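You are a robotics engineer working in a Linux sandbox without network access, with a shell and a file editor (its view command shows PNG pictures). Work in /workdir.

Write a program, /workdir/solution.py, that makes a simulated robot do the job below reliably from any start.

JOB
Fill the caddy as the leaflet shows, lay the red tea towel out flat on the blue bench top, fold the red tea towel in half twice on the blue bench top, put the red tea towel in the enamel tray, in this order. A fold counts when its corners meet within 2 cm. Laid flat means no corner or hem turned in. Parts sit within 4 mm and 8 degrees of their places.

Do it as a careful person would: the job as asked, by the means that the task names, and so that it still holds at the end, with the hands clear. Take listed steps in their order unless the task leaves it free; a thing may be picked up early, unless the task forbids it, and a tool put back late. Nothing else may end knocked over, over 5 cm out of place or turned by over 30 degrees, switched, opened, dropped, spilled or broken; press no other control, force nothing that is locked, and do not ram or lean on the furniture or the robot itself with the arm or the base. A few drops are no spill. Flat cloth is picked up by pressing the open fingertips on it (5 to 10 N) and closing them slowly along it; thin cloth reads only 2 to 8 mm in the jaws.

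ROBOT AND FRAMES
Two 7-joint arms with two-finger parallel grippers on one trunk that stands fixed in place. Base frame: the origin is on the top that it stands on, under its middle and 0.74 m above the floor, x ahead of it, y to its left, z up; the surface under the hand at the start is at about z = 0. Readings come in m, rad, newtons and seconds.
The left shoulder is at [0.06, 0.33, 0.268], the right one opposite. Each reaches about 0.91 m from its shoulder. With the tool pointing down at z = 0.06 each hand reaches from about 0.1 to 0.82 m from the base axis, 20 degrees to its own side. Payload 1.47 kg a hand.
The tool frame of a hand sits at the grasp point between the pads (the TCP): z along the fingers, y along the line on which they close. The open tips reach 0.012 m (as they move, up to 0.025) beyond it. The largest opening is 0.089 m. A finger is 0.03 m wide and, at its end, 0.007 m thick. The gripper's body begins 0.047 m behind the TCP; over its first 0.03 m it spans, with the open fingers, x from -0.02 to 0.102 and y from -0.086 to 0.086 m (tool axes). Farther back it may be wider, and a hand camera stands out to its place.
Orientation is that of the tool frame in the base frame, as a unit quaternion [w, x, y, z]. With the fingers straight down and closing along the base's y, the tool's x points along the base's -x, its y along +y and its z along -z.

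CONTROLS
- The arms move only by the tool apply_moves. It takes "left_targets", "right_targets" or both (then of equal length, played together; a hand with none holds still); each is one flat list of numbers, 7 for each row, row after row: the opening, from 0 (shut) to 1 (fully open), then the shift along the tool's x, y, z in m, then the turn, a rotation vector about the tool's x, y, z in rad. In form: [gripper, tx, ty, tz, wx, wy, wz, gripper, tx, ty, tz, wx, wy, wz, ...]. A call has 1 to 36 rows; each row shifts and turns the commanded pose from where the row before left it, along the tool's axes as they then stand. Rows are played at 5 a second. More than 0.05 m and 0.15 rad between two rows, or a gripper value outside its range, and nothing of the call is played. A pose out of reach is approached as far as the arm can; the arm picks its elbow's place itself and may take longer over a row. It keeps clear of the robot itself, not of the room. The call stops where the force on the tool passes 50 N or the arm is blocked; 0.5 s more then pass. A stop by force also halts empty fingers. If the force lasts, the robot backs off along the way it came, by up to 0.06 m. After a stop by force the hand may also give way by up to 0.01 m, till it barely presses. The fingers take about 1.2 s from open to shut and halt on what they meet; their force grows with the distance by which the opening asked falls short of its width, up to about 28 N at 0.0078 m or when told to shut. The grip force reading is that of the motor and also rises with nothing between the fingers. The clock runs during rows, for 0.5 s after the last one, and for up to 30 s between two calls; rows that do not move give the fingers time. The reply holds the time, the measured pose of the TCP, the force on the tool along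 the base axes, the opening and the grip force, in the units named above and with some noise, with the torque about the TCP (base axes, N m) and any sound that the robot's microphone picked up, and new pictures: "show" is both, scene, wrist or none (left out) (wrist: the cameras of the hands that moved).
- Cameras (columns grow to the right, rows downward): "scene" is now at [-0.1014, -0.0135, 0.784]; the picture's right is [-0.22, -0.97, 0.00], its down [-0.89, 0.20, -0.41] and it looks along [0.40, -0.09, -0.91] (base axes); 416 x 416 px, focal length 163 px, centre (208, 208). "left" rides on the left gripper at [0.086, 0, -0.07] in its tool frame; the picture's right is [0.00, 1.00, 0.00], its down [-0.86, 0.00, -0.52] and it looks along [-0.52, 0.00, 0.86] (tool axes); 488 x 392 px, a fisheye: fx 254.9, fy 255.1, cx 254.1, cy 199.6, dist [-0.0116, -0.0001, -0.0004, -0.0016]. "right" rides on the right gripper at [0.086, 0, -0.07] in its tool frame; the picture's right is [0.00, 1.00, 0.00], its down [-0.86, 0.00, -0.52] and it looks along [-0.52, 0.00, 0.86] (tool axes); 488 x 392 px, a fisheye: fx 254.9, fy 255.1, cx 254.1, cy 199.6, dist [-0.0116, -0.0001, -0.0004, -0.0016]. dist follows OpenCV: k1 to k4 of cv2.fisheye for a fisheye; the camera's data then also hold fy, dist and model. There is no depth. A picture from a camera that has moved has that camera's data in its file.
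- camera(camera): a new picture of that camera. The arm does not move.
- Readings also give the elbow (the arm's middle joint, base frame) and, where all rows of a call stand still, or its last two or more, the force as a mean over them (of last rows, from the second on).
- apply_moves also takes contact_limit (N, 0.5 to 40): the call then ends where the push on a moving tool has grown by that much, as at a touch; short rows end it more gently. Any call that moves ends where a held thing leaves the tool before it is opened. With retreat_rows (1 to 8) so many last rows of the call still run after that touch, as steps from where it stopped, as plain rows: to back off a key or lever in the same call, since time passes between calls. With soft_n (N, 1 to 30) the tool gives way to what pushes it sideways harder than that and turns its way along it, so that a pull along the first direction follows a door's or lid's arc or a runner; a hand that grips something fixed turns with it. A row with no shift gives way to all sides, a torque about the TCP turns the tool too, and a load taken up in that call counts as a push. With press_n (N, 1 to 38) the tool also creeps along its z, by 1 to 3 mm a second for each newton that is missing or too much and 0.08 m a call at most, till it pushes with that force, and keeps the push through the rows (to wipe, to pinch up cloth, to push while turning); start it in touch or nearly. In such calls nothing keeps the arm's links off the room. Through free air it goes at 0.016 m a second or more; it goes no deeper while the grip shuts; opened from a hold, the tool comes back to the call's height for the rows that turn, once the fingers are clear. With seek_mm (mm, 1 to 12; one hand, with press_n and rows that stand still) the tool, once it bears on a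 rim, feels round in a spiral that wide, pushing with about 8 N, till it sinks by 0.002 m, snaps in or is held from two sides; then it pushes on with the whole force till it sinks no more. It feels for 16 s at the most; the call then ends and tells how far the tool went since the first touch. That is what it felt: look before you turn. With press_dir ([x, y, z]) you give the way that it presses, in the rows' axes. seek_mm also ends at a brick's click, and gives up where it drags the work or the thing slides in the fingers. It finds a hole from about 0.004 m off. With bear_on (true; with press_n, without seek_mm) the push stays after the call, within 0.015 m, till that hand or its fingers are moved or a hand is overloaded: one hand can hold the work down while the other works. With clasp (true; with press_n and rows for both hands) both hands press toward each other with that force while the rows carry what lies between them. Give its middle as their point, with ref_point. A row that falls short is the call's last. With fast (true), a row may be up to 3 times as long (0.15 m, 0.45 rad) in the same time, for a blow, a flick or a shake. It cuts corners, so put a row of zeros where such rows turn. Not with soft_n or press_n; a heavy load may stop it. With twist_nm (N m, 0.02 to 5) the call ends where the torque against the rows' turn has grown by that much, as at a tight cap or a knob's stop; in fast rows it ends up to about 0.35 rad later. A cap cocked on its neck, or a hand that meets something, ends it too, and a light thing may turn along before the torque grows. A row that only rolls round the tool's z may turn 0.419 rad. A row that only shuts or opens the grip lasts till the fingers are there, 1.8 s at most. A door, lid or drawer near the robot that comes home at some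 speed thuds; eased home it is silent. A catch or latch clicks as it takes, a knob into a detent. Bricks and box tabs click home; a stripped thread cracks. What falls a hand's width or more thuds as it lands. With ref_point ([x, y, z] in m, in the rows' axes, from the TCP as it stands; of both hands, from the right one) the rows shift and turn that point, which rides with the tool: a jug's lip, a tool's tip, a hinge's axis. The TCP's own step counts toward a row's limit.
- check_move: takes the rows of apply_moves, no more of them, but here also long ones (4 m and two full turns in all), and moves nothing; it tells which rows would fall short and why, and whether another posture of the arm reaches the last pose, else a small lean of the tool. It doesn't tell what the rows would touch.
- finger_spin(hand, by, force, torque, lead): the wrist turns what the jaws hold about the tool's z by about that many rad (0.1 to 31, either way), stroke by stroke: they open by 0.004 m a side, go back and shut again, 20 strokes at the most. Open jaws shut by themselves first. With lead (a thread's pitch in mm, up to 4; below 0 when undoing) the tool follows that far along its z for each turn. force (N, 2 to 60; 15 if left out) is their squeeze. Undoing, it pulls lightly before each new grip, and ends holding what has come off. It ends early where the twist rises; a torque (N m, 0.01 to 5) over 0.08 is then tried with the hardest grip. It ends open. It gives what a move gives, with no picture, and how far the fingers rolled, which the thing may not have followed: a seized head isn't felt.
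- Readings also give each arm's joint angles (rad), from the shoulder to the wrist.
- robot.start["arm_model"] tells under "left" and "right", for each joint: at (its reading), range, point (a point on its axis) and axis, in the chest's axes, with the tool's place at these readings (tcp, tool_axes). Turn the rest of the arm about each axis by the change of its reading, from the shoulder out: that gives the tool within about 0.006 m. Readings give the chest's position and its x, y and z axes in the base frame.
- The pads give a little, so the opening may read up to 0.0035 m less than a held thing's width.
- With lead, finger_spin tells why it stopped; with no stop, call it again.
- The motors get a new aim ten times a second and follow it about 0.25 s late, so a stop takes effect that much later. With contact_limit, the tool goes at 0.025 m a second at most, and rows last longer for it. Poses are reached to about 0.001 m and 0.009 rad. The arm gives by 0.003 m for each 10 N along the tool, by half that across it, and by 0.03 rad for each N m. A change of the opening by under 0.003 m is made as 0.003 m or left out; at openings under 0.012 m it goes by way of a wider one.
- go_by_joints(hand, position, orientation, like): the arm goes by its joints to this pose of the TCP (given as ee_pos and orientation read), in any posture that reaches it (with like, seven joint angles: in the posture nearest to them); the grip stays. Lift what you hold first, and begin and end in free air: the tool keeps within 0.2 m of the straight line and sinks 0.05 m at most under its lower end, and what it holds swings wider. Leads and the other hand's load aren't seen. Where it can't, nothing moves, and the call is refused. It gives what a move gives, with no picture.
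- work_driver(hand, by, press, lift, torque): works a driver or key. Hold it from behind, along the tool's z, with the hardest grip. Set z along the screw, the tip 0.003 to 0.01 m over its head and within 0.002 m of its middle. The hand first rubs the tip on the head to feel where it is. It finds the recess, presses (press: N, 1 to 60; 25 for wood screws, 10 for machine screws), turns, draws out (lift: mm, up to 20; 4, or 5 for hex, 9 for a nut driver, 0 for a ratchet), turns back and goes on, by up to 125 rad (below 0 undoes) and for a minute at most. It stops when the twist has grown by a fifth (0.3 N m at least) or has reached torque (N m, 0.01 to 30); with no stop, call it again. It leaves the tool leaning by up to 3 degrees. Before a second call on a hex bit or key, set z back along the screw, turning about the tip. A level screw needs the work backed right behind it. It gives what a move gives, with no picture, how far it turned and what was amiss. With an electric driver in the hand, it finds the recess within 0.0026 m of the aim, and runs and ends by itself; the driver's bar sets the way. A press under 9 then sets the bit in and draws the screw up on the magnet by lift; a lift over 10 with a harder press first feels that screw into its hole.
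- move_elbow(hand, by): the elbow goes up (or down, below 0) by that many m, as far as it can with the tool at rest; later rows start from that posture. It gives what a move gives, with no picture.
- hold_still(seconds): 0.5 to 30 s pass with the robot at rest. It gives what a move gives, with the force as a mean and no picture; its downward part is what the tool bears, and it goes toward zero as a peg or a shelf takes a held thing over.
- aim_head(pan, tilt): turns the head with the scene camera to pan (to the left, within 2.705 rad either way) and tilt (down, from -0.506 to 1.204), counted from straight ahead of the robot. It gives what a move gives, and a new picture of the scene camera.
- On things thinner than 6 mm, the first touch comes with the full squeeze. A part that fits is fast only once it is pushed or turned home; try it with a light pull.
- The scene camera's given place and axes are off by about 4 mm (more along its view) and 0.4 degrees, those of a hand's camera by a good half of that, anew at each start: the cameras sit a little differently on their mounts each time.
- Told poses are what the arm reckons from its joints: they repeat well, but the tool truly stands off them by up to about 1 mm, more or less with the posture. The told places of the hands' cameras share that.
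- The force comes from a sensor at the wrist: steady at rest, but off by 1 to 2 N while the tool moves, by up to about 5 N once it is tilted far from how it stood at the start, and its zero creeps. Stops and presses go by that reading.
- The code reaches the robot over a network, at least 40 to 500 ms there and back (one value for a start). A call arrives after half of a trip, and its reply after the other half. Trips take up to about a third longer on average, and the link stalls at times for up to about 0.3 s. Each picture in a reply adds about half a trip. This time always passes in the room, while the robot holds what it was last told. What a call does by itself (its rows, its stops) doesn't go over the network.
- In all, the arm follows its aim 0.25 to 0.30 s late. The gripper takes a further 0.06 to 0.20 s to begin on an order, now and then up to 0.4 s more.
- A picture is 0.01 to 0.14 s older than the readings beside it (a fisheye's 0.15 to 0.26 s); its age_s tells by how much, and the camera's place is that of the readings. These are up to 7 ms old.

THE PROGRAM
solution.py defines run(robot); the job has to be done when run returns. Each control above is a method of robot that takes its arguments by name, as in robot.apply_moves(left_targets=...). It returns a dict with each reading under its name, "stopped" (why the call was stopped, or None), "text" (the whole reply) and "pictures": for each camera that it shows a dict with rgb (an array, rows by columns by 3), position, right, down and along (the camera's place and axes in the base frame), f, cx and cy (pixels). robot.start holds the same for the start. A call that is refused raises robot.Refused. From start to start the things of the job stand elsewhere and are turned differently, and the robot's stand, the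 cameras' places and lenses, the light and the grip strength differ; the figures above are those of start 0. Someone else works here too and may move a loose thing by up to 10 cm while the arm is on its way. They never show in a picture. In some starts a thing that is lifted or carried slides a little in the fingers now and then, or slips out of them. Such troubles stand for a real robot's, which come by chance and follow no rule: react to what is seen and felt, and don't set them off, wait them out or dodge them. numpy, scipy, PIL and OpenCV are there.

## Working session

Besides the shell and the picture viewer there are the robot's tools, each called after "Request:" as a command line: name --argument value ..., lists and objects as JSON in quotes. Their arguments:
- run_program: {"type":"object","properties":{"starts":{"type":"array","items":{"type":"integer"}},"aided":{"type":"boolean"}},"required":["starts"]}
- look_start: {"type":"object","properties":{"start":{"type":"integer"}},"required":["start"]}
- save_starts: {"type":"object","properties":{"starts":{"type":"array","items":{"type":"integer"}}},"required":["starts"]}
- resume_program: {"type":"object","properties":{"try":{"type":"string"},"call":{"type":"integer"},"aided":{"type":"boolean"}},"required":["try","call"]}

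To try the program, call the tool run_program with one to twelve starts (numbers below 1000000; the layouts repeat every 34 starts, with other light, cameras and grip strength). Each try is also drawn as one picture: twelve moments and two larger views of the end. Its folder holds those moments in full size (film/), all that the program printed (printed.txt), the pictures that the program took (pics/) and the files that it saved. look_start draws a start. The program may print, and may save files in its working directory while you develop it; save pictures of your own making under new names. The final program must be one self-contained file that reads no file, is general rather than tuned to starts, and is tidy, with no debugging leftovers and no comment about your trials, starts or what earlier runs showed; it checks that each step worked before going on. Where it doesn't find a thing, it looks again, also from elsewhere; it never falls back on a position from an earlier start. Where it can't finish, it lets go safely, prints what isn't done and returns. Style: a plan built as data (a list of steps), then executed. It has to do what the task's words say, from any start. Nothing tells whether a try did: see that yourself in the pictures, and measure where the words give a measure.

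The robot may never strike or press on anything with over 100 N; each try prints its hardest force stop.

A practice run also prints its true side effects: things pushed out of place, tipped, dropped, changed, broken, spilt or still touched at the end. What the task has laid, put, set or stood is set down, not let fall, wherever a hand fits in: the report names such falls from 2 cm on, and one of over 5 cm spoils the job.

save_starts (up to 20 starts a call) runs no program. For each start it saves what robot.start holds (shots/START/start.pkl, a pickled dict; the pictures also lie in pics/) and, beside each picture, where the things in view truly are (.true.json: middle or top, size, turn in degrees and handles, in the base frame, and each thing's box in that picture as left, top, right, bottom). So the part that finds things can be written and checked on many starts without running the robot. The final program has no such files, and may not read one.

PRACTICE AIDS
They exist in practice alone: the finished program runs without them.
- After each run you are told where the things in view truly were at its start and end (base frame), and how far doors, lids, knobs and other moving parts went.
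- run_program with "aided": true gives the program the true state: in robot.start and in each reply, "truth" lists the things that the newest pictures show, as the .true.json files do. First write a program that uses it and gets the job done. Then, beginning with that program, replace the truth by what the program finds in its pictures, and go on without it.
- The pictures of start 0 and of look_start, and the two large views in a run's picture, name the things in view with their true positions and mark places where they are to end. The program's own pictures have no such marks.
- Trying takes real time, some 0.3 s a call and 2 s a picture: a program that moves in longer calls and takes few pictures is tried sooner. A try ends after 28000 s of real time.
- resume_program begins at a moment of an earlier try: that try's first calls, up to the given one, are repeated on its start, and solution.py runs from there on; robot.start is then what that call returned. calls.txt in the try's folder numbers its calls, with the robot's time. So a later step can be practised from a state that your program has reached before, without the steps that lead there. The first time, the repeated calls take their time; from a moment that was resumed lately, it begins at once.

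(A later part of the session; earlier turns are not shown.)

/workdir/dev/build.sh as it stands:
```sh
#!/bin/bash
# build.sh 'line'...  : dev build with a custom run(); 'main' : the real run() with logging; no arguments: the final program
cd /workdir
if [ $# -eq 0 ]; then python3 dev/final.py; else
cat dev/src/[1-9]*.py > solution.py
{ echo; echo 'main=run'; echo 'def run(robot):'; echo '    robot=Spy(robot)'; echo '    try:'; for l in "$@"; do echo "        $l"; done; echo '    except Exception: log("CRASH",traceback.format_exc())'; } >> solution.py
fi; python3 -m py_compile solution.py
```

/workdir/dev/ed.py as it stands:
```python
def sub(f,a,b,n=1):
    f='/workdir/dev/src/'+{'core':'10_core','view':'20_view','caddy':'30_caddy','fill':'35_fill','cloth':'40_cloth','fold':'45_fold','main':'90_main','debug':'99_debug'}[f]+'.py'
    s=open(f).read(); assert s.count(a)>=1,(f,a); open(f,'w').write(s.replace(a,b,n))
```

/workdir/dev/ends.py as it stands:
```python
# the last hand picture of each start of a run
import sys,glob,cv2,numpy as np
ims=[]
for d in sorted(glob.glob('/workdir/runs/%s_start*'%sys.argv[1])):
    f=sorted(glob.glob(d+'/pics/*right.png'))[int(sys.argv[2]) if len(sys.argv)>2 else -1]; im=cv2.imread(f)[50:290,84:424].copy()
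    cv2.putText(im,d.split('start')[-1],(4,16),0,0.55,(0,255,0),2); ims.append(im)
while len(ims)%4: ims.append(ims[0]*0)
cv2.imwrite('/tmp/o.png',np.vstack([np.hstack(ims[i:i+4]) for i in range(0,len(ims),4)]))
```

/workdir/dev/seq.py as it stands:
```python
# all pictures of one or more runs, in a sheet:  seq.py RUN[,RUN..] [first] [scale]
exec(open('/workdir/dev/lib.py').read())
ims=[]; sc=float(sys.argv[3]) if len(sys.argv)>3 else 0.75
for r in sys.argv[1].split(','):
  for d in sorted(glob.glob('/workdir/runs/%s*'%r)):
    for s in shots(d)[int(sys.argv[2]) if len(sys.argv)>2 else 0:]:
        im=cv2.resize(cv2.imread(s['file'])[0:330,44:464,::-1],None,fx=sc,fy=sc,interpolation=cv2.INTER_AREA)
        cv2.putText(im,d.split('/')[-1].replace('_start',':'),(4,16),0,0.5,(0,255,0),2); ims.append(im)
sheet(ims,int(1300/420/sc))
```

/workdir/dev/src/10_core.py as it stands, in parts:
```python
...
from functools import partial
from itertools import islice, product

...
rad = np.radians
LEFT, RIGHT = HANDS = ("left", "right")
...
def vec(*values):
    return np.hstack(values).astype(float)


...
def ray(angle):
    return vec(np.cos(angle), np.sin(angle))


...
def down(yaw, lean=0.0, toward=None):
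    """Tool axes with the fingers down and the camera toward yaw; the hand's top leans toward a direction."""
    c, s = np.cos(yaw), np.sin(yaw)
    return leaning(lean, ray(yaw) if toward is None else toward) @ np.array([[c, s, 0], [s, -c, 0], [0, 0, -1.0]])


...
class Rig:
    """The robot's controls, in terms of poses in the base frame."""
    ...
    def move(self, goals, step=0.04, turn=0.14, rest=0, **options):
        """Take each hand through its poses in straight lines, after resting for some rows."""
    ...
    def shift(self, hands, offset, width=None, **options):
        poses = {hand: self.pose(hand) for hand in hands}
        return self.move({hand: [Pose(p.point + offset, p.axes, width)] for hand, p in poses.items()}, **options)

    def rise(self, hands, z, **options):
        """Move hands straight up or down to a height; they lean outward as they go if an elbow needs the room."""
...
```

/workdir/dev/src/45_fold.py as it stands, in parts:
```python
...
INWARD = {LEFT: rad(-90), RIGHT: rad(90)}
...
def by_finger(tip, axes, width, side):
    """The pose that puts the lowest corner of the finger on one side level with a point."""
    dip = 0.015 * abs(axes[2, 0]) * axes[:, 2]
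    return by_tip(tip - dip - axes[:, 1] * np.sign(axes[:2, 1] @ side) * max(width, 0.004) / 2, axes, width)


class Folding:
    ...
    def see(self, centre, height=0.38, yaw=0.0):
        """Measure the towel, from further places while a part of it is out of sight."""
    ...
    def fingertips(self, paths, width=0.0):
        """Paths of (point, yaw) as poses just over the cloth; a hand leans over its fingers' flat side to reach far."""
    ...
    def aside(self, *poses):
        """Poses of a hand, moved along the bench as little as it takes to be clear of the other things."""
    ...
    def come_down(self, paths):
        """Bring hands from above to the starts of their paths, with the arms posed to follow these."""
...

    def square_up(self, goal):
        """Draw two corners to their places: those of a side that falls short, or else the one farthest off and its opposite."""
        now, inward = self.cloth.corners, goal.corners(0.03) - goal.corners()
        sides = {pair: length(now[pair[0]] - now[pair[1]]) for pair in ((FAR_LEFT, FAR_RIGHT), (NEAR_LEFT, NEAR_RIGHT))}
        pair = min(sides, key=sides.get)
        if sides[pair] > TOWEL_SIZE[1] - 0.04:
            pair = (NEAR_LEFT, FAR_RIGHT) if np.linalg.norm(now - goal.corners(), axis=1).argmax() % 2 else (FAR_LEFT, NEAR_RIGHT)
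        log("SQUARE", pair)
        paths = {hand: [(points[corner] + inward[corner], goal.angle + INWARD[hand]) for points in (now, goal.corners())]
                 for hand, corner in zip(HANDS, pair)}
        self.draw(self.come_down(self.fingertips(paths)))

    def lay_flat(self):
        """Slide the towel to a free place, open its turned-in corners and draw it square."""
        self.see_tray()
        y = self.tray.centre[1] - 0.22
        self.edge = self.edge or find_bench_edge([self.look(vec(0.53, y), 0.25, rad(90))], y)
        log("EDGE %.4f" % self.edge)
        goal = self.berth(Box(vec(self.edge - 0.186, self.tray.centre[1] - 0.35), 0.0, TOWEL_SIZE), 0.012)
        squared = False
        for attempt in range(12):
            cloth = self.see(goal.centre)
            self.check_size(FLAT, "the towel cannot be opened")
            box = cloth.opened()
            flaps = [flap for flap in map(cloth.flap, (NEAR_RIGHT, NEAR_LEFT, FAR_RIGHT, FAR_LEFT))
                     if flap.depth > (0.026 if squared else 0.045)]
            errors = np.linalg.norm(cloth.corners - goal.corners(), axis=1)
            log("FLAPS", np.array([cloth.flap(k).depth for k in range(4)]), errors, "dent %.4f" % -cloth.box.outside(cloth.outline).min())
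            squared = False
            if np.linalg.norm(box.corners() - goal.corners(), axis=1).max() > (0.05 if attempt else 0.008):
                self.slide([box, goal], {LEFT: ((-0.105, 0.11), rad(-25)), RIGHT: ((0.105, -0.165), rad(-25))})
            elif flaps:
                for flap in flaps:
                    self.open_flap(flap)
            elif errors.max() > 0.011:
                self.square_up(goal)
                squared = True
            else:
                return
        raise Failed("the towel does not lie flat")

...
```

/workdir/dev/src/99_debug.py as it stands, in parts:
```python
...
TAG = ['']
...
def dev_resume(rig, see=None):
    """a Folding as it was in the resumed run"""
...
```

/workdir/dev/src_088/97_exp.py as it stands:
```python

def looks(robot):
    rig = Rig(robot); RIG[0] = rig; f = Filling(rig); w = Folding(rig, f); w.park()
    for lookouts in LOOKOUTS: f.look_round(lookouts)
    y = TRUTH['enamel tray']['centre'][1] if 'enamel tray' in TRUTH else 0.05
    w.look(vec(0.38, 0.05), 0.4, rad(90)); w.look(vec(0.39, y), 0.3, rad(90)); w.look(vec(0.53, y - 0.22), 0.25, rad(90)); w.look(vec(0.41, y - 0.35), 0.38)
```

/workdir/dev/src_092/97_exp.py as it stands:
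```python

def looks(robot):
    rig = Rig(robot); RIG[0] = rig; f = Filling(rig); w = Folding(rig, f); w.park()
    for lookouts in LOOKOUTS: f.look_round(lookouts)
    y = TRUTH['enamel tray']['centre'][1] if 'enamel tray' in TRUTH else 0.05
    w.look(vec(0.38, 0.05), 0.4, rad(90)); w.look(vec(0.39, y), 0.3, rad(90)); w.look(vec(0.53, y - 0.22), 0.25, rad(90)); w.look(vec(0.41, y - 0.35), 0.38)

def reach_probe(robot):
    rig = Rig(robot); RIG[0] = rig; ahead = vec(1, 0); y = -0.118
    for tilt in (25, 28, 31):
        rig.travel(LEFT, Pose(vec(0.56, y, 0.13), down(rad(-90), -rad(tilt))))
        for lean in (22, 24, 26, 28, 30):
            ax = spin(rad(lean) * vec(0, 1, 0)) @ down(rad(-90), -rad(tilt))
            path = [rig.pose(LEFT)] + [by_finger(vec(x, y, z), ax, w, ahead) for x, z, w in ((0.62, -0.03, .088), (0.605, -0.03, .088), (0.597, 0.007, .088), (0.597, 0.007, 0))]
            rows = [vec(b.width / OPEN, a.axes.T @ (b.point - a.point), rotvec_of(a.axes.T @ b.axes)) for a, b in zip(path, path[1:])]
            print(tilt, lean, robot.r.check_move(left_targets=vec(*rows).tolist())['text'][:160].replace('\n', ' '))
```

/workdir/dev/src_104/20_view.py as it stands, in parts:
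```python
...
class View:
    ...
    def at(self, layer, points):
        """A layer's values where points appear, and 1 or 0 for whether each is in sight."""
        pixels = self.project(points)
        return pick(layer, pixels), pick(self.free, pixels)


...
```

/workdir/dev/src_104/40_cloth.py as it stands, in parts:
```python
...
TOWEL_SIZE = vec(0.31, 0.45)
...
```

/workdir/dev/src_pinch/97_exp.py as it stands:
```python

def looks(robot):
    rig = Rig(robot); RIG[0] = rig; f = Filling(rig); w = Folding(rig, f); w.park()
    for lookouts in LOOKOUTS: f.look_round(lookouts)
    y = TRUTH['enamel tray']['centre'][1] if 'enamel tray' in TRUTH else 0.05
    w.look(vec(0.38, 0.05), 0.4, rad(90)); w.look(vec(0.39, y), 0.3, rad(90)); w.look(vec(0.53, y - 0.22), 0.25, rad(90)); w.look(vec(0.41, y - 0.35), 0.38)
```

View /tmp/o.png

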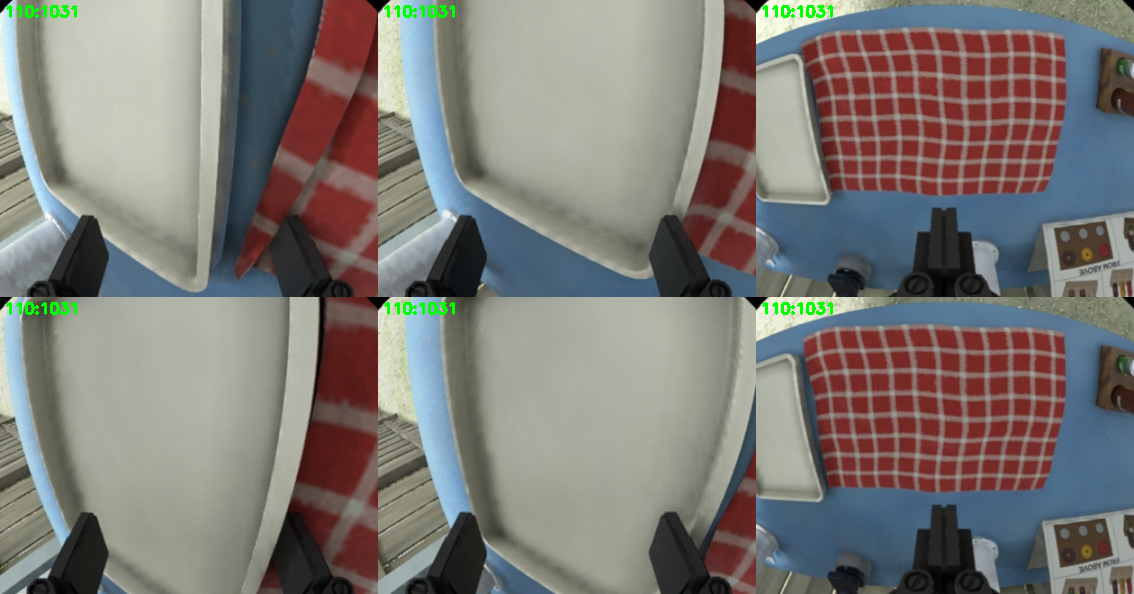

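```bash
cd /workdir/dev; python3 - <<'E'
from ed import sub
sub('fold','''    def square_up(self, goal):''','''    def turn_out_hem(self, hand):
        """Push a leaning finger against the hem on a hand's side, in case it is turned in, and lift it over."""
        rig, box, other = self.rig, self.cloth.box, RIGHT if hand == LEFT else LEFT
        outward = -ray(box.angle + INWARD[hand])
        hem, axes = self.cloth.hem(box.at((-0.11, 0)), outward, 0.03), down(box.angle, rad(35), -outward)
        way = [(-0.055, 0.012), (-0.055, 0.0035), (0.004, 0.004), (0.009, 0.02), (0.014, 0.038), (0.035, 0.045)]
        path = self.aside(*(by_finger(vec(hem + out * outward, z), axes, 0.088, -outward) for out, z in way))
        self.come_down({hand: path, **self.fingertips({other: [(hem - 0.37 * outward, box.angle)]})})
        rig.shift([other], 0, rest=4, press_n=8, bear_on=True)
        rig.move({hand: path[1:]}, step=0.004)
        rig.rise(HANDS, 0.09)

    def square_up(self, goal):''')
sub('fold','''        squared = False
        for attempt in range(12):''','''        squared, hands = False, cycle(HANDS)
        for attempt in range(14):''')
sub('fold','''            squared = False
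            if np.linalg''','''            narrow, squared = squared and attempt > 4 and cloth.box.size[1] < TOWEL_SIZE[1], False
            if np.linalg''')
sub('fold','''            elif errors.max() > 0.011:''','''            elif narrow:
                with suppress(NoRoom):
                    self.turn_out_hem(next(hands))
            elif errors.max() > 0.011:''')
sub('core','from itertools import islice, product','from itertools import cycle, islice, product')
E
cd ..; cat >> dev/src/97_exp.py <<'E'
def hemexp4(robot):
    rig = Rig(robot); w = dev_resume(rig); TAG[0] = 'hem'
    w.see(vec(0.414, -0.256)); w.turn_out_hem(RIGHT); w.see(vec(0.414, -0.256)); w.turn_out_hem(LEFT); w.lay_flat()
E
dev/build.sh 'hemexp4(robot)'
```

```text
(no output)
```

Request:
resume_program --try "104_start1031" --call 263 --aided true

```text
start 1031: the program ran to its end; ended at 598 s after 46 calls; force stops 0; side effects: none; picture: runs/111_start1031/film.png
truly, at the start (base frame, m): sauce caddy middle [0.511, -0.638, 0.017], turned 93.0 degrees; tomato sauce bottle middle [0.344, -0.475, 0.065], turned 144.0 degrees; mustard bottle middle [0.334, -0.633, 0.065], turned -9.0 degrees; relish bottle middle [0.301, -0.559, 0.065], turned -144.0 degrees; salt pot middle [0.391, -0.752, 0.035], turned -5.0 degrees; pepper pot middle [0.327, -0.784, 0.035], turned -114.0 degrees; herb pot middle [0.394, -0.572, 0.035], turned -89.0 degrees; red tea towel middle [0.364, -0.24, 0.003], its own corners [[0.436, -0.199, 0.002], [0.18, -0.036, 0.004], [0.352, -0.265, 0.002], [0.543, -0.443, 0.004]], 72% lying open; blue bench top top [0.24, -0.25, 0.0], turned 90.0 degrees; towel tray top [0.395, 0.095, 0.004], turned 90.0 degrees; leaflet middle [0.08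, -0.7, 0.133], turned 93.0 degrees; enamel tray middle [0.395, 0.095, 0.015], turned 90.0 degrees
truly, at the end (base frame, m): sauce caddy middle [0.511, -0.637, 0.017], turned 93.0 degrees; tomato sauce bottle middle [0.486, -0.702, 0.073], turned 142.0 degrees; mustard bottle middle [0.481, -0.64, 0.073], turned -6.0 degrees; relish bottle middle [0.478, -0.577, 0.073], turned -129.0 degrees; salt pot middle [0.548, -0.697, 0.043], turned 13.0 degrees; pepper pot middle [0.545, -0.634, 0.043], turned -111.0 degrees; herb pot middle [0.538, -0.571, 0.043], turned -132.0 degrees; red tea towel middle [0.414, -0.26, 0.001], its own corners [[0.57, -0.023, 0.001], [0.266, -0.034, 0.01], [0.253, -0.472, 0.001], [0.566, -0.48, 0.001]], 98% lying open; blue bench top top [0.24, -0.25, 0.0], turned 90.0 degrees; towel tray top [0.395, 0.095, 0.004], turned 90.0 degrees
```

```bash
cd /workdir; grep -E "TOWEL|SEEN|CRASH|Error|Failed|>>|ASIDE|SQUARE" runs/111_start1031/log.txt | cut -c1-200; python3 dev/seq.py 111 0 0.75
```

```text
TOWEL   [[570, -71, 6], [264, -78, 7], [256, -469, 1], [571, -458, 1]] open 0.91 top 0.013 gaps 01 306 32 315 | 03 387 12 391 02 506 13 488
TOWEL hem  [[570, -71, 6], [264, -78, 7], [256, -469, 1], [571, -458, 1]] open 0.91 top 0.013 gaps 01 306 32 315 | 03 387 12 391 02 506 13 488
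  SEEN True [ 0.411  -0.2568] 0.0 [0.318  0.4344] [[568, -42], [266, -45], [258, -466], [567, -454]]
TOWEL hem  [[570, -75, 7], [264, -79, 7], [257, -469, 1], [570, -460, 1]] open 0.9 top 0.013 gaps 01 306 32 313 | 03 385 12 390 02 503 13 488
  SEEN True [ 0.4107 -0.2603] 0.0 [0.3175 0.4335] [[567, -45], [266, -47], [259, -466], [567, -457]]
TOWEL hem  [[564, -15, 16], [265, -18, 14], [257, -469, 1], [570, -460, 1]] open 0.97 top 0.016 gaps 01 299 32 313 | 03 445 12 451 02 548 13 537
  SEEN True [ 0.4112 -0.2418] -0.5 [0.3186 0.4702] [[565, -10], [259, -9], [260, -467], [567, -457]]
TOWEL hem  [[570, -23, 1], [266, -34, 10], [253, -472, 1], [566, -480, 1]] open 0.98 top 0.011 gaps 01 304 32 313 | 03 457 12 438 02 549 13 537
  SEEN True [ 0.4154 -0.2582] 0.5 [0.3265 0.462 ] [[567, -27], [263, -31], [257, -471], [565, -475]]
```

View /tmp/o.png

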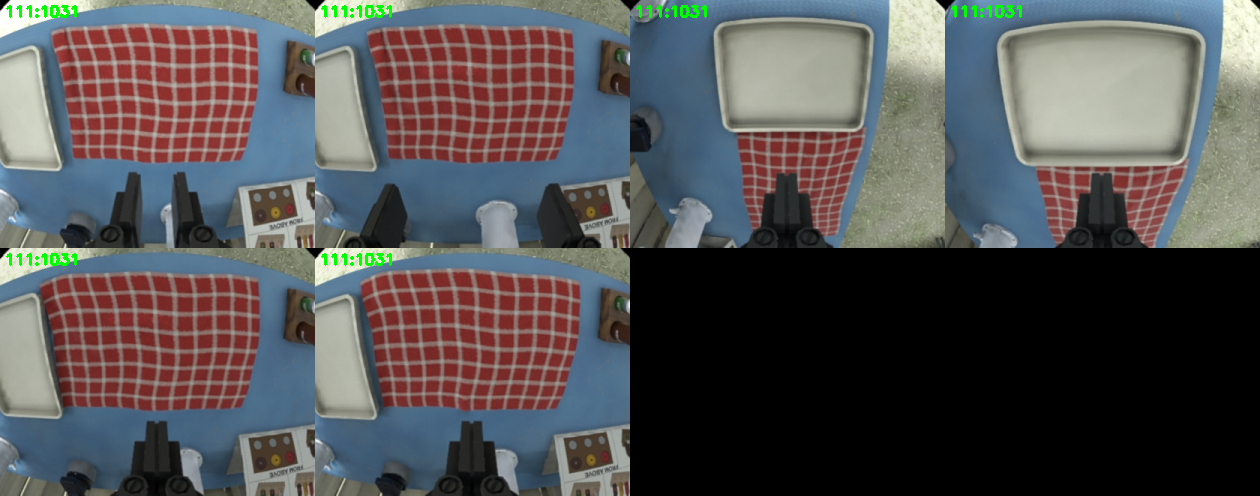

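```bash
cd /workdir; dev/build.sh 'main(robot)'; OMP_NUM_THREADS=1 python3 dev/mock.py 0 7 12 23 33 2>&1 | tail
```

```text
23 FAIL an elbow has no room for a move at lay_fl1 lay_flat>open_flap>draw>move>play [ 0.362 -0.255] {} {}
33 ok [ 0.362 -0.248] {} {'turn_s8': ('right', 0, -0.12)}
```

Request:
run_program --starts '[400,401,402,403,404,405,406,407,408,409,410,310]' --aided true

```text
start 400: the program ran to its end; ended at 488 s after 244 calls; force stops 0; side effects: none; picture: runs/112_start400/film.png
truly, at the start (base frame, m): sauce caddy middle [0.511, -0.732, 0.017], turned 105.0 degrees; tomato sauce bottle middle [0.26, -0.848, 0.065], turned 163.0 degrees; mustard bottle middle [0.287, -0.609, 0.065], turned -92.0 degrees; relish bottle middle [0.287, -0.698, 0.065], turned -125.0 degrees; salt pot middle [0.285, -0.788, 0.035], turned -90.0 degrees; pepper pot middle [0.359, -0.525, 0.035], turned -151.0 degrees; herb pot middle [0.218, -0.783, 0.035], turned 45.0 degrees; red tea towel middle [0.389, -0.293, 0.003], its own corners [[0.459, -0.25, 0.002], [0.196, -0.099, 0.004], [0.379, -0.319, 0.002], [0.577, -0.49, 0.003]], 72% lying open; blue bench top top [0.24, -0.3, 0.0], turned 90.0 degrees; towel tray top [0.395, 0.045, 0.004], turned 90.0 degrees; leaflet middle [0.039, -0.713, 0.133], turned 80.0 degrees; enamel tray middle [0.395, 0.045, 0.015], turned 90.0 degrees
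truly, at the end (base frame, m): sauce caddy middle [0.512, -0.732, 0.017], turned 105.0 degrees; red tea towel middle [0.401, 0.047, 0.008], its own corners [[0.514, 0.124, 0.006], [0.515, 0.121, 0.005], [0.503, 0.125, 0.01], [0.507, 0.123, 0.008]], 27% lying open; blue bench top top [0.24, -0.3, 0.0], turned 90.0 degrees; towel tray top [0.395, 0.045, 0.004], turned 90.0 degrees; enamel tray middle [0.395, 0.045, 0.015], turned 90.0 degrees
The caddy is filled, and the towel lies folded in the tray.

start 401: the program ran to its end; ended at 542 s after 258 calls; force stops 0; side effects: none; picture: runs/112_start401/film.png
truly, at the start (base frame, m): sauce caddy middle [0.499, -0.637, 0.017], turned 89.0 degrees; tomato sauce bottle middle [0.315, -0.773, 0.065], turned -156.0 degrees; mustard bottle middle [0.371, -0.523, 0.065], turned -89.0 degrees; relish bottle middle [0.264, -0.573, 0.065], turned 73.0 degrees; salt pot middle [0.392, -0.683, 0.035], turned -166.0 degrees; pepper pot middle [0.356, -0.585, 0.035], turned 9.0 degrees; herb pot middle [0.247, -0.7, 0.035], turned 15.0 degrees; red tea towel middle [0.315, -0.288, 0.003], its own corners [[0.385, -0.246, 0.002], [0.124, -0.091, 0.004], [0.304, -0.314, 0.002], [0.5, -0.487, 0.004]], 72% lying open; blue bench top top [0.24, -0.3, 0.0], turned 90.0 degrees; towel tray top [0.395, 0.045, 0.004], turned 90.0 degrees; leaflet middle [0.07, -0.643, 0.133], turned 102.0 degrees; enamel tray middle [0.395, 0.045, 0.015], turned 90.0 degrees
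truly, at the end (base frame, m): sauce caddy middle [0.498, -0.637, 0.017], turned 89.0 degrees; mustard bottle middle [0.467, -0.637, 0.073], turned -89.0 degrees; relish bottle middle [0.467, -0.573, 0.073], turned 72.0 degrees; pepper pot middle [0.53, -0.636, 0.043], turned -36.0 degrees; herb pot middle [0.532, -0.574, 0.043], turned 15.0 degrees; red tea towel middle [0.402, 0.045, 0.008], its own corners [[0.516, 0.127, 0.005], [0.517, 0.103, 0.005], [0.501, 0.119, 0.013], [0.51, 0.12, 0.012]], 27% lying open; blue bench top top [0.24, -0.3, 0.0], turned 90.0 degrees; towel tray top [0.395, 0.045, 0.004], turned 90.0 degrees; enamel tray middle [0.395, 0.045, 0.015], turned 90.0 degrees
The caddy is filled, and the towel lies folded in the tray.

start 402: the program ran to its end; ended at 560 s after 281 calls; force stops 0; side effects: none; picture: runs/112_start402/film.png
truly, at the start (base frame, m): sauce caddy middle [0.49, -0.637, 0.017], turned 95.0 degrees; tomato sauce bottle middle [0.285, -0.61, 0.065], turned -142.0 degrees; mustard bottle middle [0.362, -0.716, 0.065], turned -14.0 degrees; relish bottle middle [0.287, -0.695, 0.065], turned -72.0 degrees; salt pot middle [0.402, -0.806, 0.035], turned 136.0 degrees; pepper pot middle [0.305, -0.512, 0.035], turned -87.0 degrees; herb pot middle [0.374, -0.585, 0.035], turned -122.0 degrees; red tea towel middle [0.373, -0.308, 0.003], its own corners [[0.445, -0.269, 0.002], [0.19, -0.104, 0.004], [0.361, -0.333, 0.002], [0.551, -0.513, 0.004]], 72% lying open; blue bench top top [0.24, -0.3, 0.0], turned 90.0 degrees; towel tray top [0.395, 0.045, 0.004], turned 90.0 degrees; leaflet middle [0.072, -0.689, 0.133], turned 81.0 degrees; enamel tray middle [0.395, 0.045, 0.015], turned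 90.0 degrees
truly, at the end (base frame, m): sauce caddy middle [0.488, -0.637, 0.017], turned 95.0 degrees; mustard bottle middle [0.459, -0.638, 0.073], turned -10.0 degrees; relish bottle middle [0.453, -0.578, 0.073], turned -97.0 degrees; pepper pot middle [0.52, -0.636, 0.043], turned -83.0 degrees; herb pot middle [0.515, -0.574, 0.043], turned 33.0 degrees; red tea towel middle [0.398, 0.048, 0.009], its own corners [[0.516, 0.107, 0.006], [0.512, 0.114, 0.005], [0.508, 0.118, 0.01], [0.509, 0.12, 0.008]], 27% lying open; blue bench top top [0.24, -0.3, 0.0], turned 90.0 degrees; towel tray top [0.395, 0.045, 0.004], turned 90.0 degrees; enamel tray middle [0.395, 0.045, 0.015], turned 90.0 degrees
The caddy is filled, and the towel lies folded in the tray.

start 403: the program ran to its end; ended at 521 s after 249 calls; force stops 0; side effects: none; picture: runs/112_start403/film.png
truly, at the start (base frame, m): sauce caddy middle [0.47, -0.767, 0.017], turned 97.0 degrees; tomato sauce bottle middle [0.312, -0.599, 0.065], turned 175.0 degrees; mustard bottle middle [0.34, -0.731, 0.065], turned 67.0 degrees; relish bottle middle [0.268, -0.766, 0.065], turned -162.0 degrees; salt pot middle [0.19, -0.567, 0.035], turned 131.0 degrees; pepper pot middle [0.412, -0.597, 0.035], turned -53.0 degrees; herb pot middle [0.237, -0.688, 0.035], turned -180.0 degrees; red tea towel middle [0.381, -0.293, 0.003], its own corners [[0.452, -0.25, 0.002], [0.188, -0.098, 0.004], [0.37, -0.319, 0.002], [0.569, -0.489, 0.004]], 72% lying open; blue bench top top [0.24, -0.3, 0.0], turned 90.0 degrees; towel tray top [0.395, 0.045, 0.004], turned 90.0 degrees; leaflet middle [0.049, -0.667, 0.133], turned 92.0 degrees; enamel tray middle [0.395, 0.045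, 0.015], turned 90.0 degrees
truly, at the end (base frame, m): red tea towel middle [0.405, 0.05, 0.008], its own corners [[0.522, 0.123, 0.006], [0.518, 0.126, 0.005], [0.508, 0.124, 0.01], [0.515, 0.121, 0.008]], 27% lying open; blue bench top top [0.24, -0.3, 0.0], turned 90.0 degrees; towel tray top [0.395, 0.045, 0.004], turned 90.0 degrees; enamel tray middle [0.395, 0.045, 0.015], turned 90.0 degrees
The caddy is filled, and the towel lies folded in the tray.

start 404: the program ran to its end; ended at 589 s after 276 calls; force stops 0; side effects: none; picture: runs/112_start404/film.png
truly, at the start (base frame, m): sauce caddy middle [0.513, -0.635, 0.017], turned 94.0 degrees; tomato sauce bottle middle [0.349, -0.543, 0.065], turned -131.0 degrees; mustard bottle middle [0.249, -0.613, 0.065], turned 166.0 degrees; relish bottle middle [0.284, -0.691, 0.065], turned -81.0 degrees; salt pot middle [0.432, -0.825, 0.035], turned 125.0 degrees; pepper pot middle [0.366, -0.624, 0.035], turned -82.0 degrees; herb pot middle [0.382, -0.702, 0.035], turned 155.0 degrees; red tea towel middle [0.377, -0.287, 0.003], its own corners [[0.45, -0.245, 0.002], [0.192, -0.085, 0.004], [0.365, -0.313, 0.002], [0.558, -0.49, 0.004]], 72% lying open; blue bench top top [0.24, -0.3, 0.0], turned 90.0 degrees; towel tray top [0.395, 0.045, 0.004], turned 90.0 degrees; leaflet middle [0.087, -0.652, 0.133], turned 91.0 degrees; enamel tray middle [0.395, 0.045, 0.015], turned 90.0 degrees
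truly, at the end (base frame, m): sauce caddy middle [0.513, -0.633, 0.017], turned 91.0 degrees; mustard bottle middle [0.481, -0.633, 0.073], turned 167.0 degrees; relish bottle middle [0.48, -0.572, 0.073], turned -80.0 degrees; herb pot middle [0.542, -0.568, 0.043], turned -156.0 degrees; red tea towel middle [0.402, 0.046, 0.008], its own corners [[0.517, 0.117, 0.005], [0.519, 0.102, 0.005], [0.505, 0.121, 0.008], [0.515, 0.119, 0.006]], 27% lying open; blue bench top top [0.24, -0.3, 0.0], turned 90.0 degrees; towel tray top [0.395, 0.045, 0.004], turned 90.0 degrees; enamel tray middle [0.395, 0.045, 0.015], turned 90.0 degrees
The caddy is filled, and the towel lies folded in the tray.

start 405: the program ran to its end; ended at 508 s after 251 calls; force stops 0; side effects: none; picture: runs/112_start405/film.png
truly, at the start (base frame, m): sauce caddy middle [0.504, -0.561, 0.017], turned -89.0 degrees; tomato sauce bottle middle [0.211, -0.417, 0.065], turned 37.0 degrees; mustard bottle middle [0.316, -0.62, 0.065], turned 16.0 degrees; relish bottle middle [0.288, -0.76, 0.065], turned -115.0 degrees; salt pot middle [0.206, -0.592, 0.035], turned -42.0 degrees; pepper pot middle [0.347, -0.471, 0.035], turned -27.0 degrees; herb pot middle [0.432, -0.73, 0.035], turned 42.0 degrees; red tea towel middle [0.393, -0.234, 0.003], its own corners [[0.461, -0.189, 0.002], [0.194, -0.046, 0.004], [0.382, -0.26, 0.002], [0.587, -0.424, 0.004]], 72% lying open; blue bench top top [0.24, -0.2, 0.0], turned 90.0 degrees; towel tray top [0.395, 0.145, 0.004], turned 90.0 degrees; leaflet middle [0.04, -0.653, 0.133], turned 99.0 degrees; enamel tray middle [0.395, 0.145, 0.015], turned 90.0 degrees
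truly, at the end (base frame, m): sauce caddy middle [0.505, -0.561, 0.017], turned -89.0 degrees; red tea towel middle [0.407, 0.148, 0.009], its own corners [[0.523, 0.205, 0.006], [0.522, 0.211, 0.005], [0.521, 0.215, 0.009], [0.521, 0.213, 0.007]], 27% lying open; blue bench top top [0.24, -0.2, 0.0], turned 90.0 degrees; towel tray top [0.395, 0.145, 0.004], turned 90.0 degrees; enamel tray middle [0.395, 0.145, 0.015], turned 90.0 degrees
The caddy is filled, and the towel lies folded in the tray.

start 406: the program ran to its end; ended at 562 s after 242 calls; force stops 0; side effects: none; picture: runs/112_start406/film.png
truly, at the start (base frame, m): sauce caddy middle [0.501, -0.638, 0.017], turned 90.0 degrees; tomato sauce bottle middle [0.247, -0.515, 0.065], turned 20.0 degrees; mustard bottle middle [0.402, -0.686, 0.065], turned -178.0 degrees; relish bottle middle [0.34, -0.618, 0.065], turned -113.0 degrees; salt pot middle [0.278, -0.8, 0.035], turned -22.0 degrees; pepper pot middle [0.201, -0.439, 0.035], turned -4.0 degrees; herb pot middle [0.207, -0.751, 0.035], turned 31.0 degrees; red tea towel middle [0.4, -0.298, 0.003], its own corners [[0.471, -0.256, 0.002], [0.21, -0.101, 0.004], [0.388, -0.324, 0.002], [0.584, -0.497, 0.004]], 72% lying open; blue bench top top [0.24, -0.3, 0.0], turned 90.0 degrees; towel tray top [0.395, 0.045, 0.004], turned 90.0 degrees; leaflet middle [0.036, -0.633, 0.133], turned 98.0 degrees; enamel tray middle [0.395, 0.045, 0.015], turned 90.0 degrees
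truly, at the end (base frame, m): sauce caddy middle [0.501, -0.638, 0.017], turned 90.0 degrees; mustard bottle middle [0.473, -0.639, 0.073], turned -178.0 degrees; relish bottle middle [0.473, -0.576, 0.073], turned -114.0 degrees; herb pot middle [0.533, -0.574, 0.043], turned 28.0 degrees; red tea towel middle [0.411, 0.047, 0.008], its own corners [[0.526, 0.12, 0.007], [0.522, 0.119, 0.005], [0.519, 0.116, 0.01], [0.52, 0.118, 0.008]], 27% lying open; blue bench top top [0.24, -0.3, 0.0], turned 90.0 degrees; towel tray top [0.395, 0.045, 0.004], turned 90.0 degrees; enamel tray middle [0.395, 0.045, 0.015], turned 90.0 degrees
The caddy is filled, and the towel lies folded in the tray.

start 407: the program ran to its end; ended at 513 s after 268 calls; force stops 0; side effects: none; picture: runs/112_start407/film.png
truly, at the start (base frame, m): sauce caddy middle [0.447, -0.584, 0.017], turned -82.0 degrees; tomato sauce bottle middle [0.321, -0.472, 0.065], turned 178.0 degrees; mustard bottle middle [0.151, -0.745, 0.065], turned 73.0 degrees; relish bottle middle [0.19, -0.51, 0.065], turned 12.0 degrees; salt pot middle [0.336, -0.675, 0.035], turned -154.0 degrees; pepper pot middle [0.329, -0.77, 0.035], turned 120.0 degrees; herb pot middle [0.304, -0.558, 0.035], turned -167.0 degrees; red tea towel middle [0.334, -0.239, 0.003], its own corners [[0.406, -0.197, 0.002], [0.146, -0.04, 0.005], [0.322, -0.265, 0.002], [0.517, -0.44, 0.004]], 72% lying open; blue bench top top [0.19, -0.25, 0.0], turned 90.0 degrees; towel tray top [0.345, 0.095, 0.004], turned 90.0 degrees; leaflet middle [-0.012, -0.648, 0.133], turned 96.0 degrees; enamel tray middle [0.345, 0.095, 0.015], turned 90.0 degrees
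truly, at the end (base frame, m): sauce caddy middle [0.449, -0.584, 0.017], turned -83.0 degrees; tomato sauce bottle middle [0.471, -0.519, 0.073], turned 169.0 degrees; mustard bottle middle [0.479, -0.579, 0.073], turned 80.0 degrees; salt pot middle [0.407, -0.524, 0.043], turned -179.0 degrees; pepper pot middle [0.417, -0.587, 0.043], turned 95.0 degrees; red tea towel middle [0.346, 0.102, 0.009], its own corners [[0.459, 0.171, 0.007], [0.454, 0.176, 0.005], [0.453, 0.18, 0.008], [0.457, 0.172, 0.008]], 27% lying open; blue bench top top [0.19, -0.25, 0.0], turned 90.0 degrees; towel tray top [0.345, 0.095, 0.004], turned 90.0 degrees; enamel tray middle [0.345, 0.095, 0.015], turned 90.0 degrees
The caddy is filled, and the towel lies folded in the tray.

start 408: the program ran to its end; ended at 596 s after 292 calls; force stops 0; side effects: none; picture: runs/112_start408/film.png
truly, at the start (base frame, m): sauce caddy middle [0.497, -0.673, 0.017], turned 100.0 degrees; tomato sauce bottle middle [0.262, -0.492, 0.065], turned 70.0 degrees; mustard bottle middle [0.37, -0.643, 0.065], turned 105.0 degrees; relish bottle middle [0.398, -0.833, 0.065], turned -137.0 degrees; salt pot middle [0.256, -0.585, 0.035], turned 15.0 degrees; pepper pot middle [0.349, -0.561, 0.035], turned -8.0 degrees; herb pot middle [0.273, -0.718, 0.035], turned 79.0 degrees; red tea towel middle [0.312, -0.293, 0.003], its own corners [[0.386, -0.255, 0.002], [0.136, -0.082, 0.004], [0.299, -0.318, 0.002], [0.483, -0.503, 0.004]], 72% lying open; blue bench top top [0.24, -0.3, 0.0], turned 90.0 degrees; towel tray top [0.395, 0.045, 0.004], turned 90.0 degrees; leaflet middle [0.045, -0.658, 0.133], turned 81.0 degrees; enamel tray middle [0.395, 0.045, 0.015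], turned 90.0 degrees
truly, at the end (base frame, m): sauce caddy middle [0.497, -0.673, 0.017], turned 100.0 degrees; relish bottle middle [0.458, -0.617, 0.073], turned -142.0 degrees; herb pot middle [0.516, -0.605, 0.043], turned 74.0 degrees; red tea towel middle [0.399, 0.046, 0.009], its own corners [[0.518, 0.098, 0.006], [0.517, 0.106, 0.005], [0.514, 0.112, 0.009], [0.516, 0.107, 0.007]], 27% lying open; blue bench top top [0.24, -0.3, 0.0], turned 90.0 degrees; towel tray top [0.395, 0.045, 0.004], turned 90.0 degrees; enamel tray middle [0.395, 0.045, 0.015], turned 90.0 degrees
The caddy is filled, and the towel lies folded in the tray.

start 409: the program ran to its end; ended at 644 s after 271 calls; force stops 0; side effects: none; picture: runs/112_start409/film.png
truly, at the start (base frame, m): sauce caddy middle [0.516, -0.576, 0.017], turned 94.0 degrees; tomato sauce bottle middle [0.208, -0.483, 0.065], turned 100.0 degrees; mustard bottle middle [0.343, -0.675, 0.065], turned 5.0 degrees; relish bottle middle [0.303, -0.774, 0.065], turned 31.0 degrees; salt pot middle [0.482, -0.785, 0.035], turned 90.0 degrees; pepper pot middle [0.314, -0.477, 0.035], turned -26.0 degrees; herb pot middle [0.198, -0.575, 0.035], turned -124.0 degrees; red tea towel middle [0.416, -0.248, 0.003], its own corners [[0.489, -0.208, 0.002], [0.234, -0.043, 0.004], [0.405, -0.273, 0.002], [0.593, -0.454, 0.004]], 72% lying open; blue bench top top [0.24, -0.25, 0.0], turned 90.0 degrees; towel tray top [0.395, 0.095, 0.004], turned 90.0 degrees; leaflet middle [0.038, -0.64, 0.133], turned 94.0 degrees; enamel tray middle [0.395, 0.095, 0.015], turned 90.0 degrees
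truly, at the end (base frame, m): sauce caddy middle [0.516, -0.576, 0.017], turned 94.0 degrees; relish bottle middle [0.482, -0.516, 0.073], turned 32.0 degrees; herb pot middle [0.543, -0.512, 0.043], turned -120.0 degrees; red tea towel middle [0.407, 0.097, 0.009], its own corners [[0.525, 0.151, 0.006], [0.522, 0.158, 0.005], [0.523, 0.162, 0.009], [0.524, 0.159, 0.007]], 27% lying open; blue bench top top [0.24, -0.25, 0.0], turned 90.0 degrees; towel tray top [0.395, 0.095, 0.004], turned 90.0 degrees; enamel tray middle [0.395, 0.095, 0.015], turned 90.0 degrees
The caddy is filled, and the towel lies folded in the tray.

start 410: the program ran to its end; ended at 539 s after 269 calls; force stops 0; side effects: none; picture: runs/112_start410/film.png
truly, at the start (base frame, m): sauce caddy middle [0.481, -0.634, 0.017], turned 99.0 degrees; tomato sauce bottle middle [0.223, -0.537, 0.065], turned 164.0 degrees; mustard bottle middle [0.32, -0.835, 0.065], turned 127.0 degrees; relish bottle middle [0.25, -0.711, 0.065], turned 68.0 degrees; salt pot middle [0.521, -0.788, 0.035], turned -81.0 degrees; pepper pot middle [0.414, -0.846, 0.035], turned 29.0 degrees; herb pot middle [0.307, -0.634, 0.035], turned -90.0 degrees; red tea towel middle [0.318, -0.291, 0.003], its own corners [[0.39, -0.25, 0.002], [0.133, -0.088, 0.004], [0.307, -0.316, 0.002], [0.498, -0.494, 0.004]], 72% lying open; blue bench top top [0.24, -0.3, 0.0], turned 90.0 degrees; towel tray top [0.395, 0.045, 0.004], turned 90.0 degrees; leaflet middle [0.069, -0.622, 0.133], turned 87.0 degrees; enamel tray middle [0.395, 0.045, 0.015], turned 90.0 degrees
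truly, at the end (base frame, m): sauce caddy middle [0.481, -0.634, 0.017], turned 96.0 degrees; relish bottle middle [0.444, -0.574, 0.073], turned 61.0 degrees; herb pot middle [0.505, -0.569, 0.043], turned -96.0 degrees; red tea towel middle [0.407, 0.043, 0.009], its own corners [[0.522, 0.103, 0.006], [0.521, 0.107, 0.005], [0.522, 0.109, 0.009], [0.522, 0.107, 0.008]], 27% lying open; blue bench top top [0.24, -0.3, 0.0], turned 90.0 degrees; towel tray top [0.395, 0.045, 0.004], turned 90.0 degrees; enamel tray middle [0.395, 0.045, 0.015], turned 90.0 degrees
The caddy is filled, and the towel lies folded in the tray.

start 310: the program ran to its end; ended at 563 s after 255 calls; force stops 0; side effects: none; picture: runs/112_start310/film.png
truly, at the start (base frame, m): sauce caddy middle [0.49, -0.675, 0.017], turned 83.0 degrees; tomato sauce bottle middle [0.267, -0.471, 0.065], turned -164.0 degrees; mustard bottle middle [0.29, -0.551, 0.065], turned 171.0 degrees; relish bottle middle [0.268, -0.711, 0.065], turned 119.0 degrees; salt pot middle [0.262, -0.634, 0.035], turned 145.0 degrees; pepper pot middle [0.365, -0.527, 0.035], turned -10.0 degrees; herb pot middle [0.315, -0.822, 0.035], turned -14.0 degrees; red tea towel middle [0.401, -0.303, 0.003], its own corners [[0.476, -0.266, 0.002], [0.228, -0.09, 0.004], [0.388, -0.327, 0.002], [0.569, -0.516, 0.004]], 72% lying open; blue bench top top [0.24, -0.3, 0.0], turned 90.0 degrees; towel tray top [0.395, 0.045, 0.004], turned 90.0 degrees; leaflet middle [0.038, -0.659, 0.133], turned 95.0 degrees; enamel tray middle [0.395, 0.045, 0.015], turned 90.0 degrees
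truly, at the end (base frame, m): sauce caddy middle [0.49, -0.675, 0.017], turned 83.0 degrees; relish bottle middle [0.466, -0.61, 0.073], turned 113.0 degrees; herb pot middle [0.53, -0.614, 0.043], turned -16.0 degrees; red tea towel middle [0.4, 0.046, 0.008], its own corners [[0.513, 0.114, 0.007], [0.515, 0.115, 0.005], [0.504, 0.119, 0.009], [0.509, 0.118, 0.008]], 27% lying open; blue bench top top [0.24, -0.3, 0.0], turned 90.0 degrees; towel tray top [0.395, 0.045, 0.004], turned 90.0 degrees; enamel tray middle [0.395, 0.045, 0.015], turned 90.0 degrees
The caddy is filled, and the towel lies folded in the tray.
```

```bash
cd /workdir; python3 dev/sum.py 112 | cut -c1-330; python3 dev/f9.py 112; python3 dev/ends.py 112
```

```text
310 | flat 1.0/0.009 n2 | short [0 1] | f1 [2 -2 2] [1 -2 1] | out -00,-02 | f2 11 | end 12 top 0.037 rim ['-0.0237'] g 0.0039
400 | flat 1.0/0.013 n1 | short [-1 -0] | f1 [-2 -2 2] [2 0 2] | out 03,02 | f2 13 | end 13 top 0.028 rim ['-0.0230'] g 0.0041
401 | flat 1.0/0.003 n2 | short [-1 2] | f1 [-14 -4 12] [-6 -2 1] | out -02,01 | f2 22 | end 24 top 0.028 rim ['-0.0207'] g 0.004
402 | flat 0.99/0.005 n2 | short [-2 -0] | f1 [6 2 1] [-5 3 1] | out -05,01,08,01 | f2 10 | end 14 top 0.031 rim ['-0.0125'] g 0.0039
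403 | flat 1.0/0.017 n2 | short [-1 1] | f1 [3 2 2] [2 -2 2] | out 03,03 | f2 13 | end 14 top 0.027 rim ['-0.0190'] g 0.004
404 | flat 1.0/0.004 n2 | short [-1 -1] | f1 [-15 -7 0] [-2 -4 2] | out -04,01 | f2 23 | end 23 top 0.025 rim ['-0.0217'] g 0.0045 | TROUBLE stopped in row 6 (right hand): the held thing left the tool; t
405 | flat 1.0/0.003 n1 | short [-3 -2] | f1 [7 1 1] [0 3 2] | out 00,09,01 | f2 9 | end 10 top 0.032 rim ['-0.0141'] g 0.004
406 | flat 1.0/0.008 n1 | short [-1 1] | f1 [0 3 2] [-4 3 1] | out 01,03 | f2 8 | end 8 top 0.03 rim ['-0.0160'] g 0.0038
407 | flat 1.0/0.005 n1 | short [-1 -0] | f1 [5 1 3] [6 1 2] | out -08,-00,00 | f2 8 | end 10 top 0.033 rim ['-0.0172'] g 0.004 | TROUBLE stopped in row 5 (right hand): the held thing left the tool; t
408 | flat 1.0/0.005 n3 | short [-1 0] | f1 [7 0 1] [2 3 2] | out 02,04,00 | f2 14 | end 14 top 0.032 rim ['-0.0110'] g 0.004
409 | flat 1.0/0.01 n4 | short [-1 1] | f1 [8 2 2] [1 3 2] | out -02,03 | f2 9 | end 11 top 0.032 rim ['-0.0109'] g 0.0039
410 | flat 1.0/0.005 n1 | short [-2 1] | f1 [6 2 1] [0 3 2] | out -05,-00,05,01 | f2 7 | end 6 top 0.032 rim ['-0.0154'] g 0.004
 112:310 f1   2  -2,  1  -2 | f2 e   7  -1 top   6  -2 low   2   2 | end e   8  -4 top   5  -1 low   2   1 | gap  12  12 | 162 469, 232 176, 236 174
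 112:400 f1  -2  -2,  2   0 | f2 e   8   2 top   5  -2 low   2  -3 | end e  10  -2 top   4  -2 low   1  -3 | gap  13  14 | 159 470, 239 170, 240 167
 112:401 f1 -14  -4, -6  -2 | f2 e  10  -2 top   8   2 low   3 -21 | end e  11  -4 top   9   1 low   1 -24 | gap  22  24 | 163 479, 236 162, 242 172
 112:402 f1   6   2, -5   3 | f2 e   3  -6 top   3   1 low  -3   6 | end e   6  -8 top   1   2 low  -4   7 | gap  10  15 | 169 480, 241 172, 240 182
 112:403 f1   3   2,  2  -2 | f2 e   8   6 top   8  -4 low  -2   3 | end e   8   2 top   7  -3 low  -4   3 | gap  13  15 | 160 471, 234 171, 238 167
 112:404 f1 -15  -7, -2  -4 | f2 e   6  -8 top  10  -2 low   7 -15 | end e   8 -10 top  10  -2 low   2 -15 | gap  23  24 | 161 478, 237 173, 242 172
 112:405 f1   7   1,  0   3 | f2 e   0  -5 top   3  -2 low  -1   6 | end e   2  -6 top   0  -2 low  -1   6 | gap   9  11 | 164 474, 243 173, 248 170
 112:406 f1   0   3, -4   3 | f2 e   2   4 top   3   3 low  -3   0 | end e   4   2 top   1   2 low  -4  -1 | gap   8   9 | 166 478, 235 176, 240 170
 112:407 f1   5   1,  6   1 | f2 e  -2  -1 top   4  -7 low  -1   5 | end e   2  -2 top   4  -8 low  -5   5 | gap   8  11 | 163 484, 242 173, 240 183
 112:408 f1   7   0,  2   3 | f2 e   4  -6 top   4  -6 low  -1   7 | end e   2  -8 top   2  -5 low  -1   8 | gap  15  15 | 163 473, 246 173, 242 184
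 112:409 f1   8   2,  1   3 | f2 e  -2  -3 top   3  -4 low  -2   8 | end e  -0  -6 top   1  -3 low  -3   7 | gap   9  12 | 167 488, 246 172, 244 182
 112:410 f1   6   2,  0   3 | f2 e  -2  -3 top   2  -3 low  -3   5 | end e  -0  -3 top   0  -2 low  -1   4 | gap   7   7 | 168 480, 246 170, 242 184
    mean f1   1  -0, -0   1 | f2 e   3  -2 top   5  -2 low  -0   0 | end e   5  -4 top   4  -2 low  -1  -0 | gap  13  14 | 164 477, 240 172, 241 176
     std f1   8   3,  3   3 | f2 e   4   4 top   2   3 low   3   9 | end e   4   4 top   3   3 low   2   9 | gap   5   5 |   3   6,   5   3,   3   6
```

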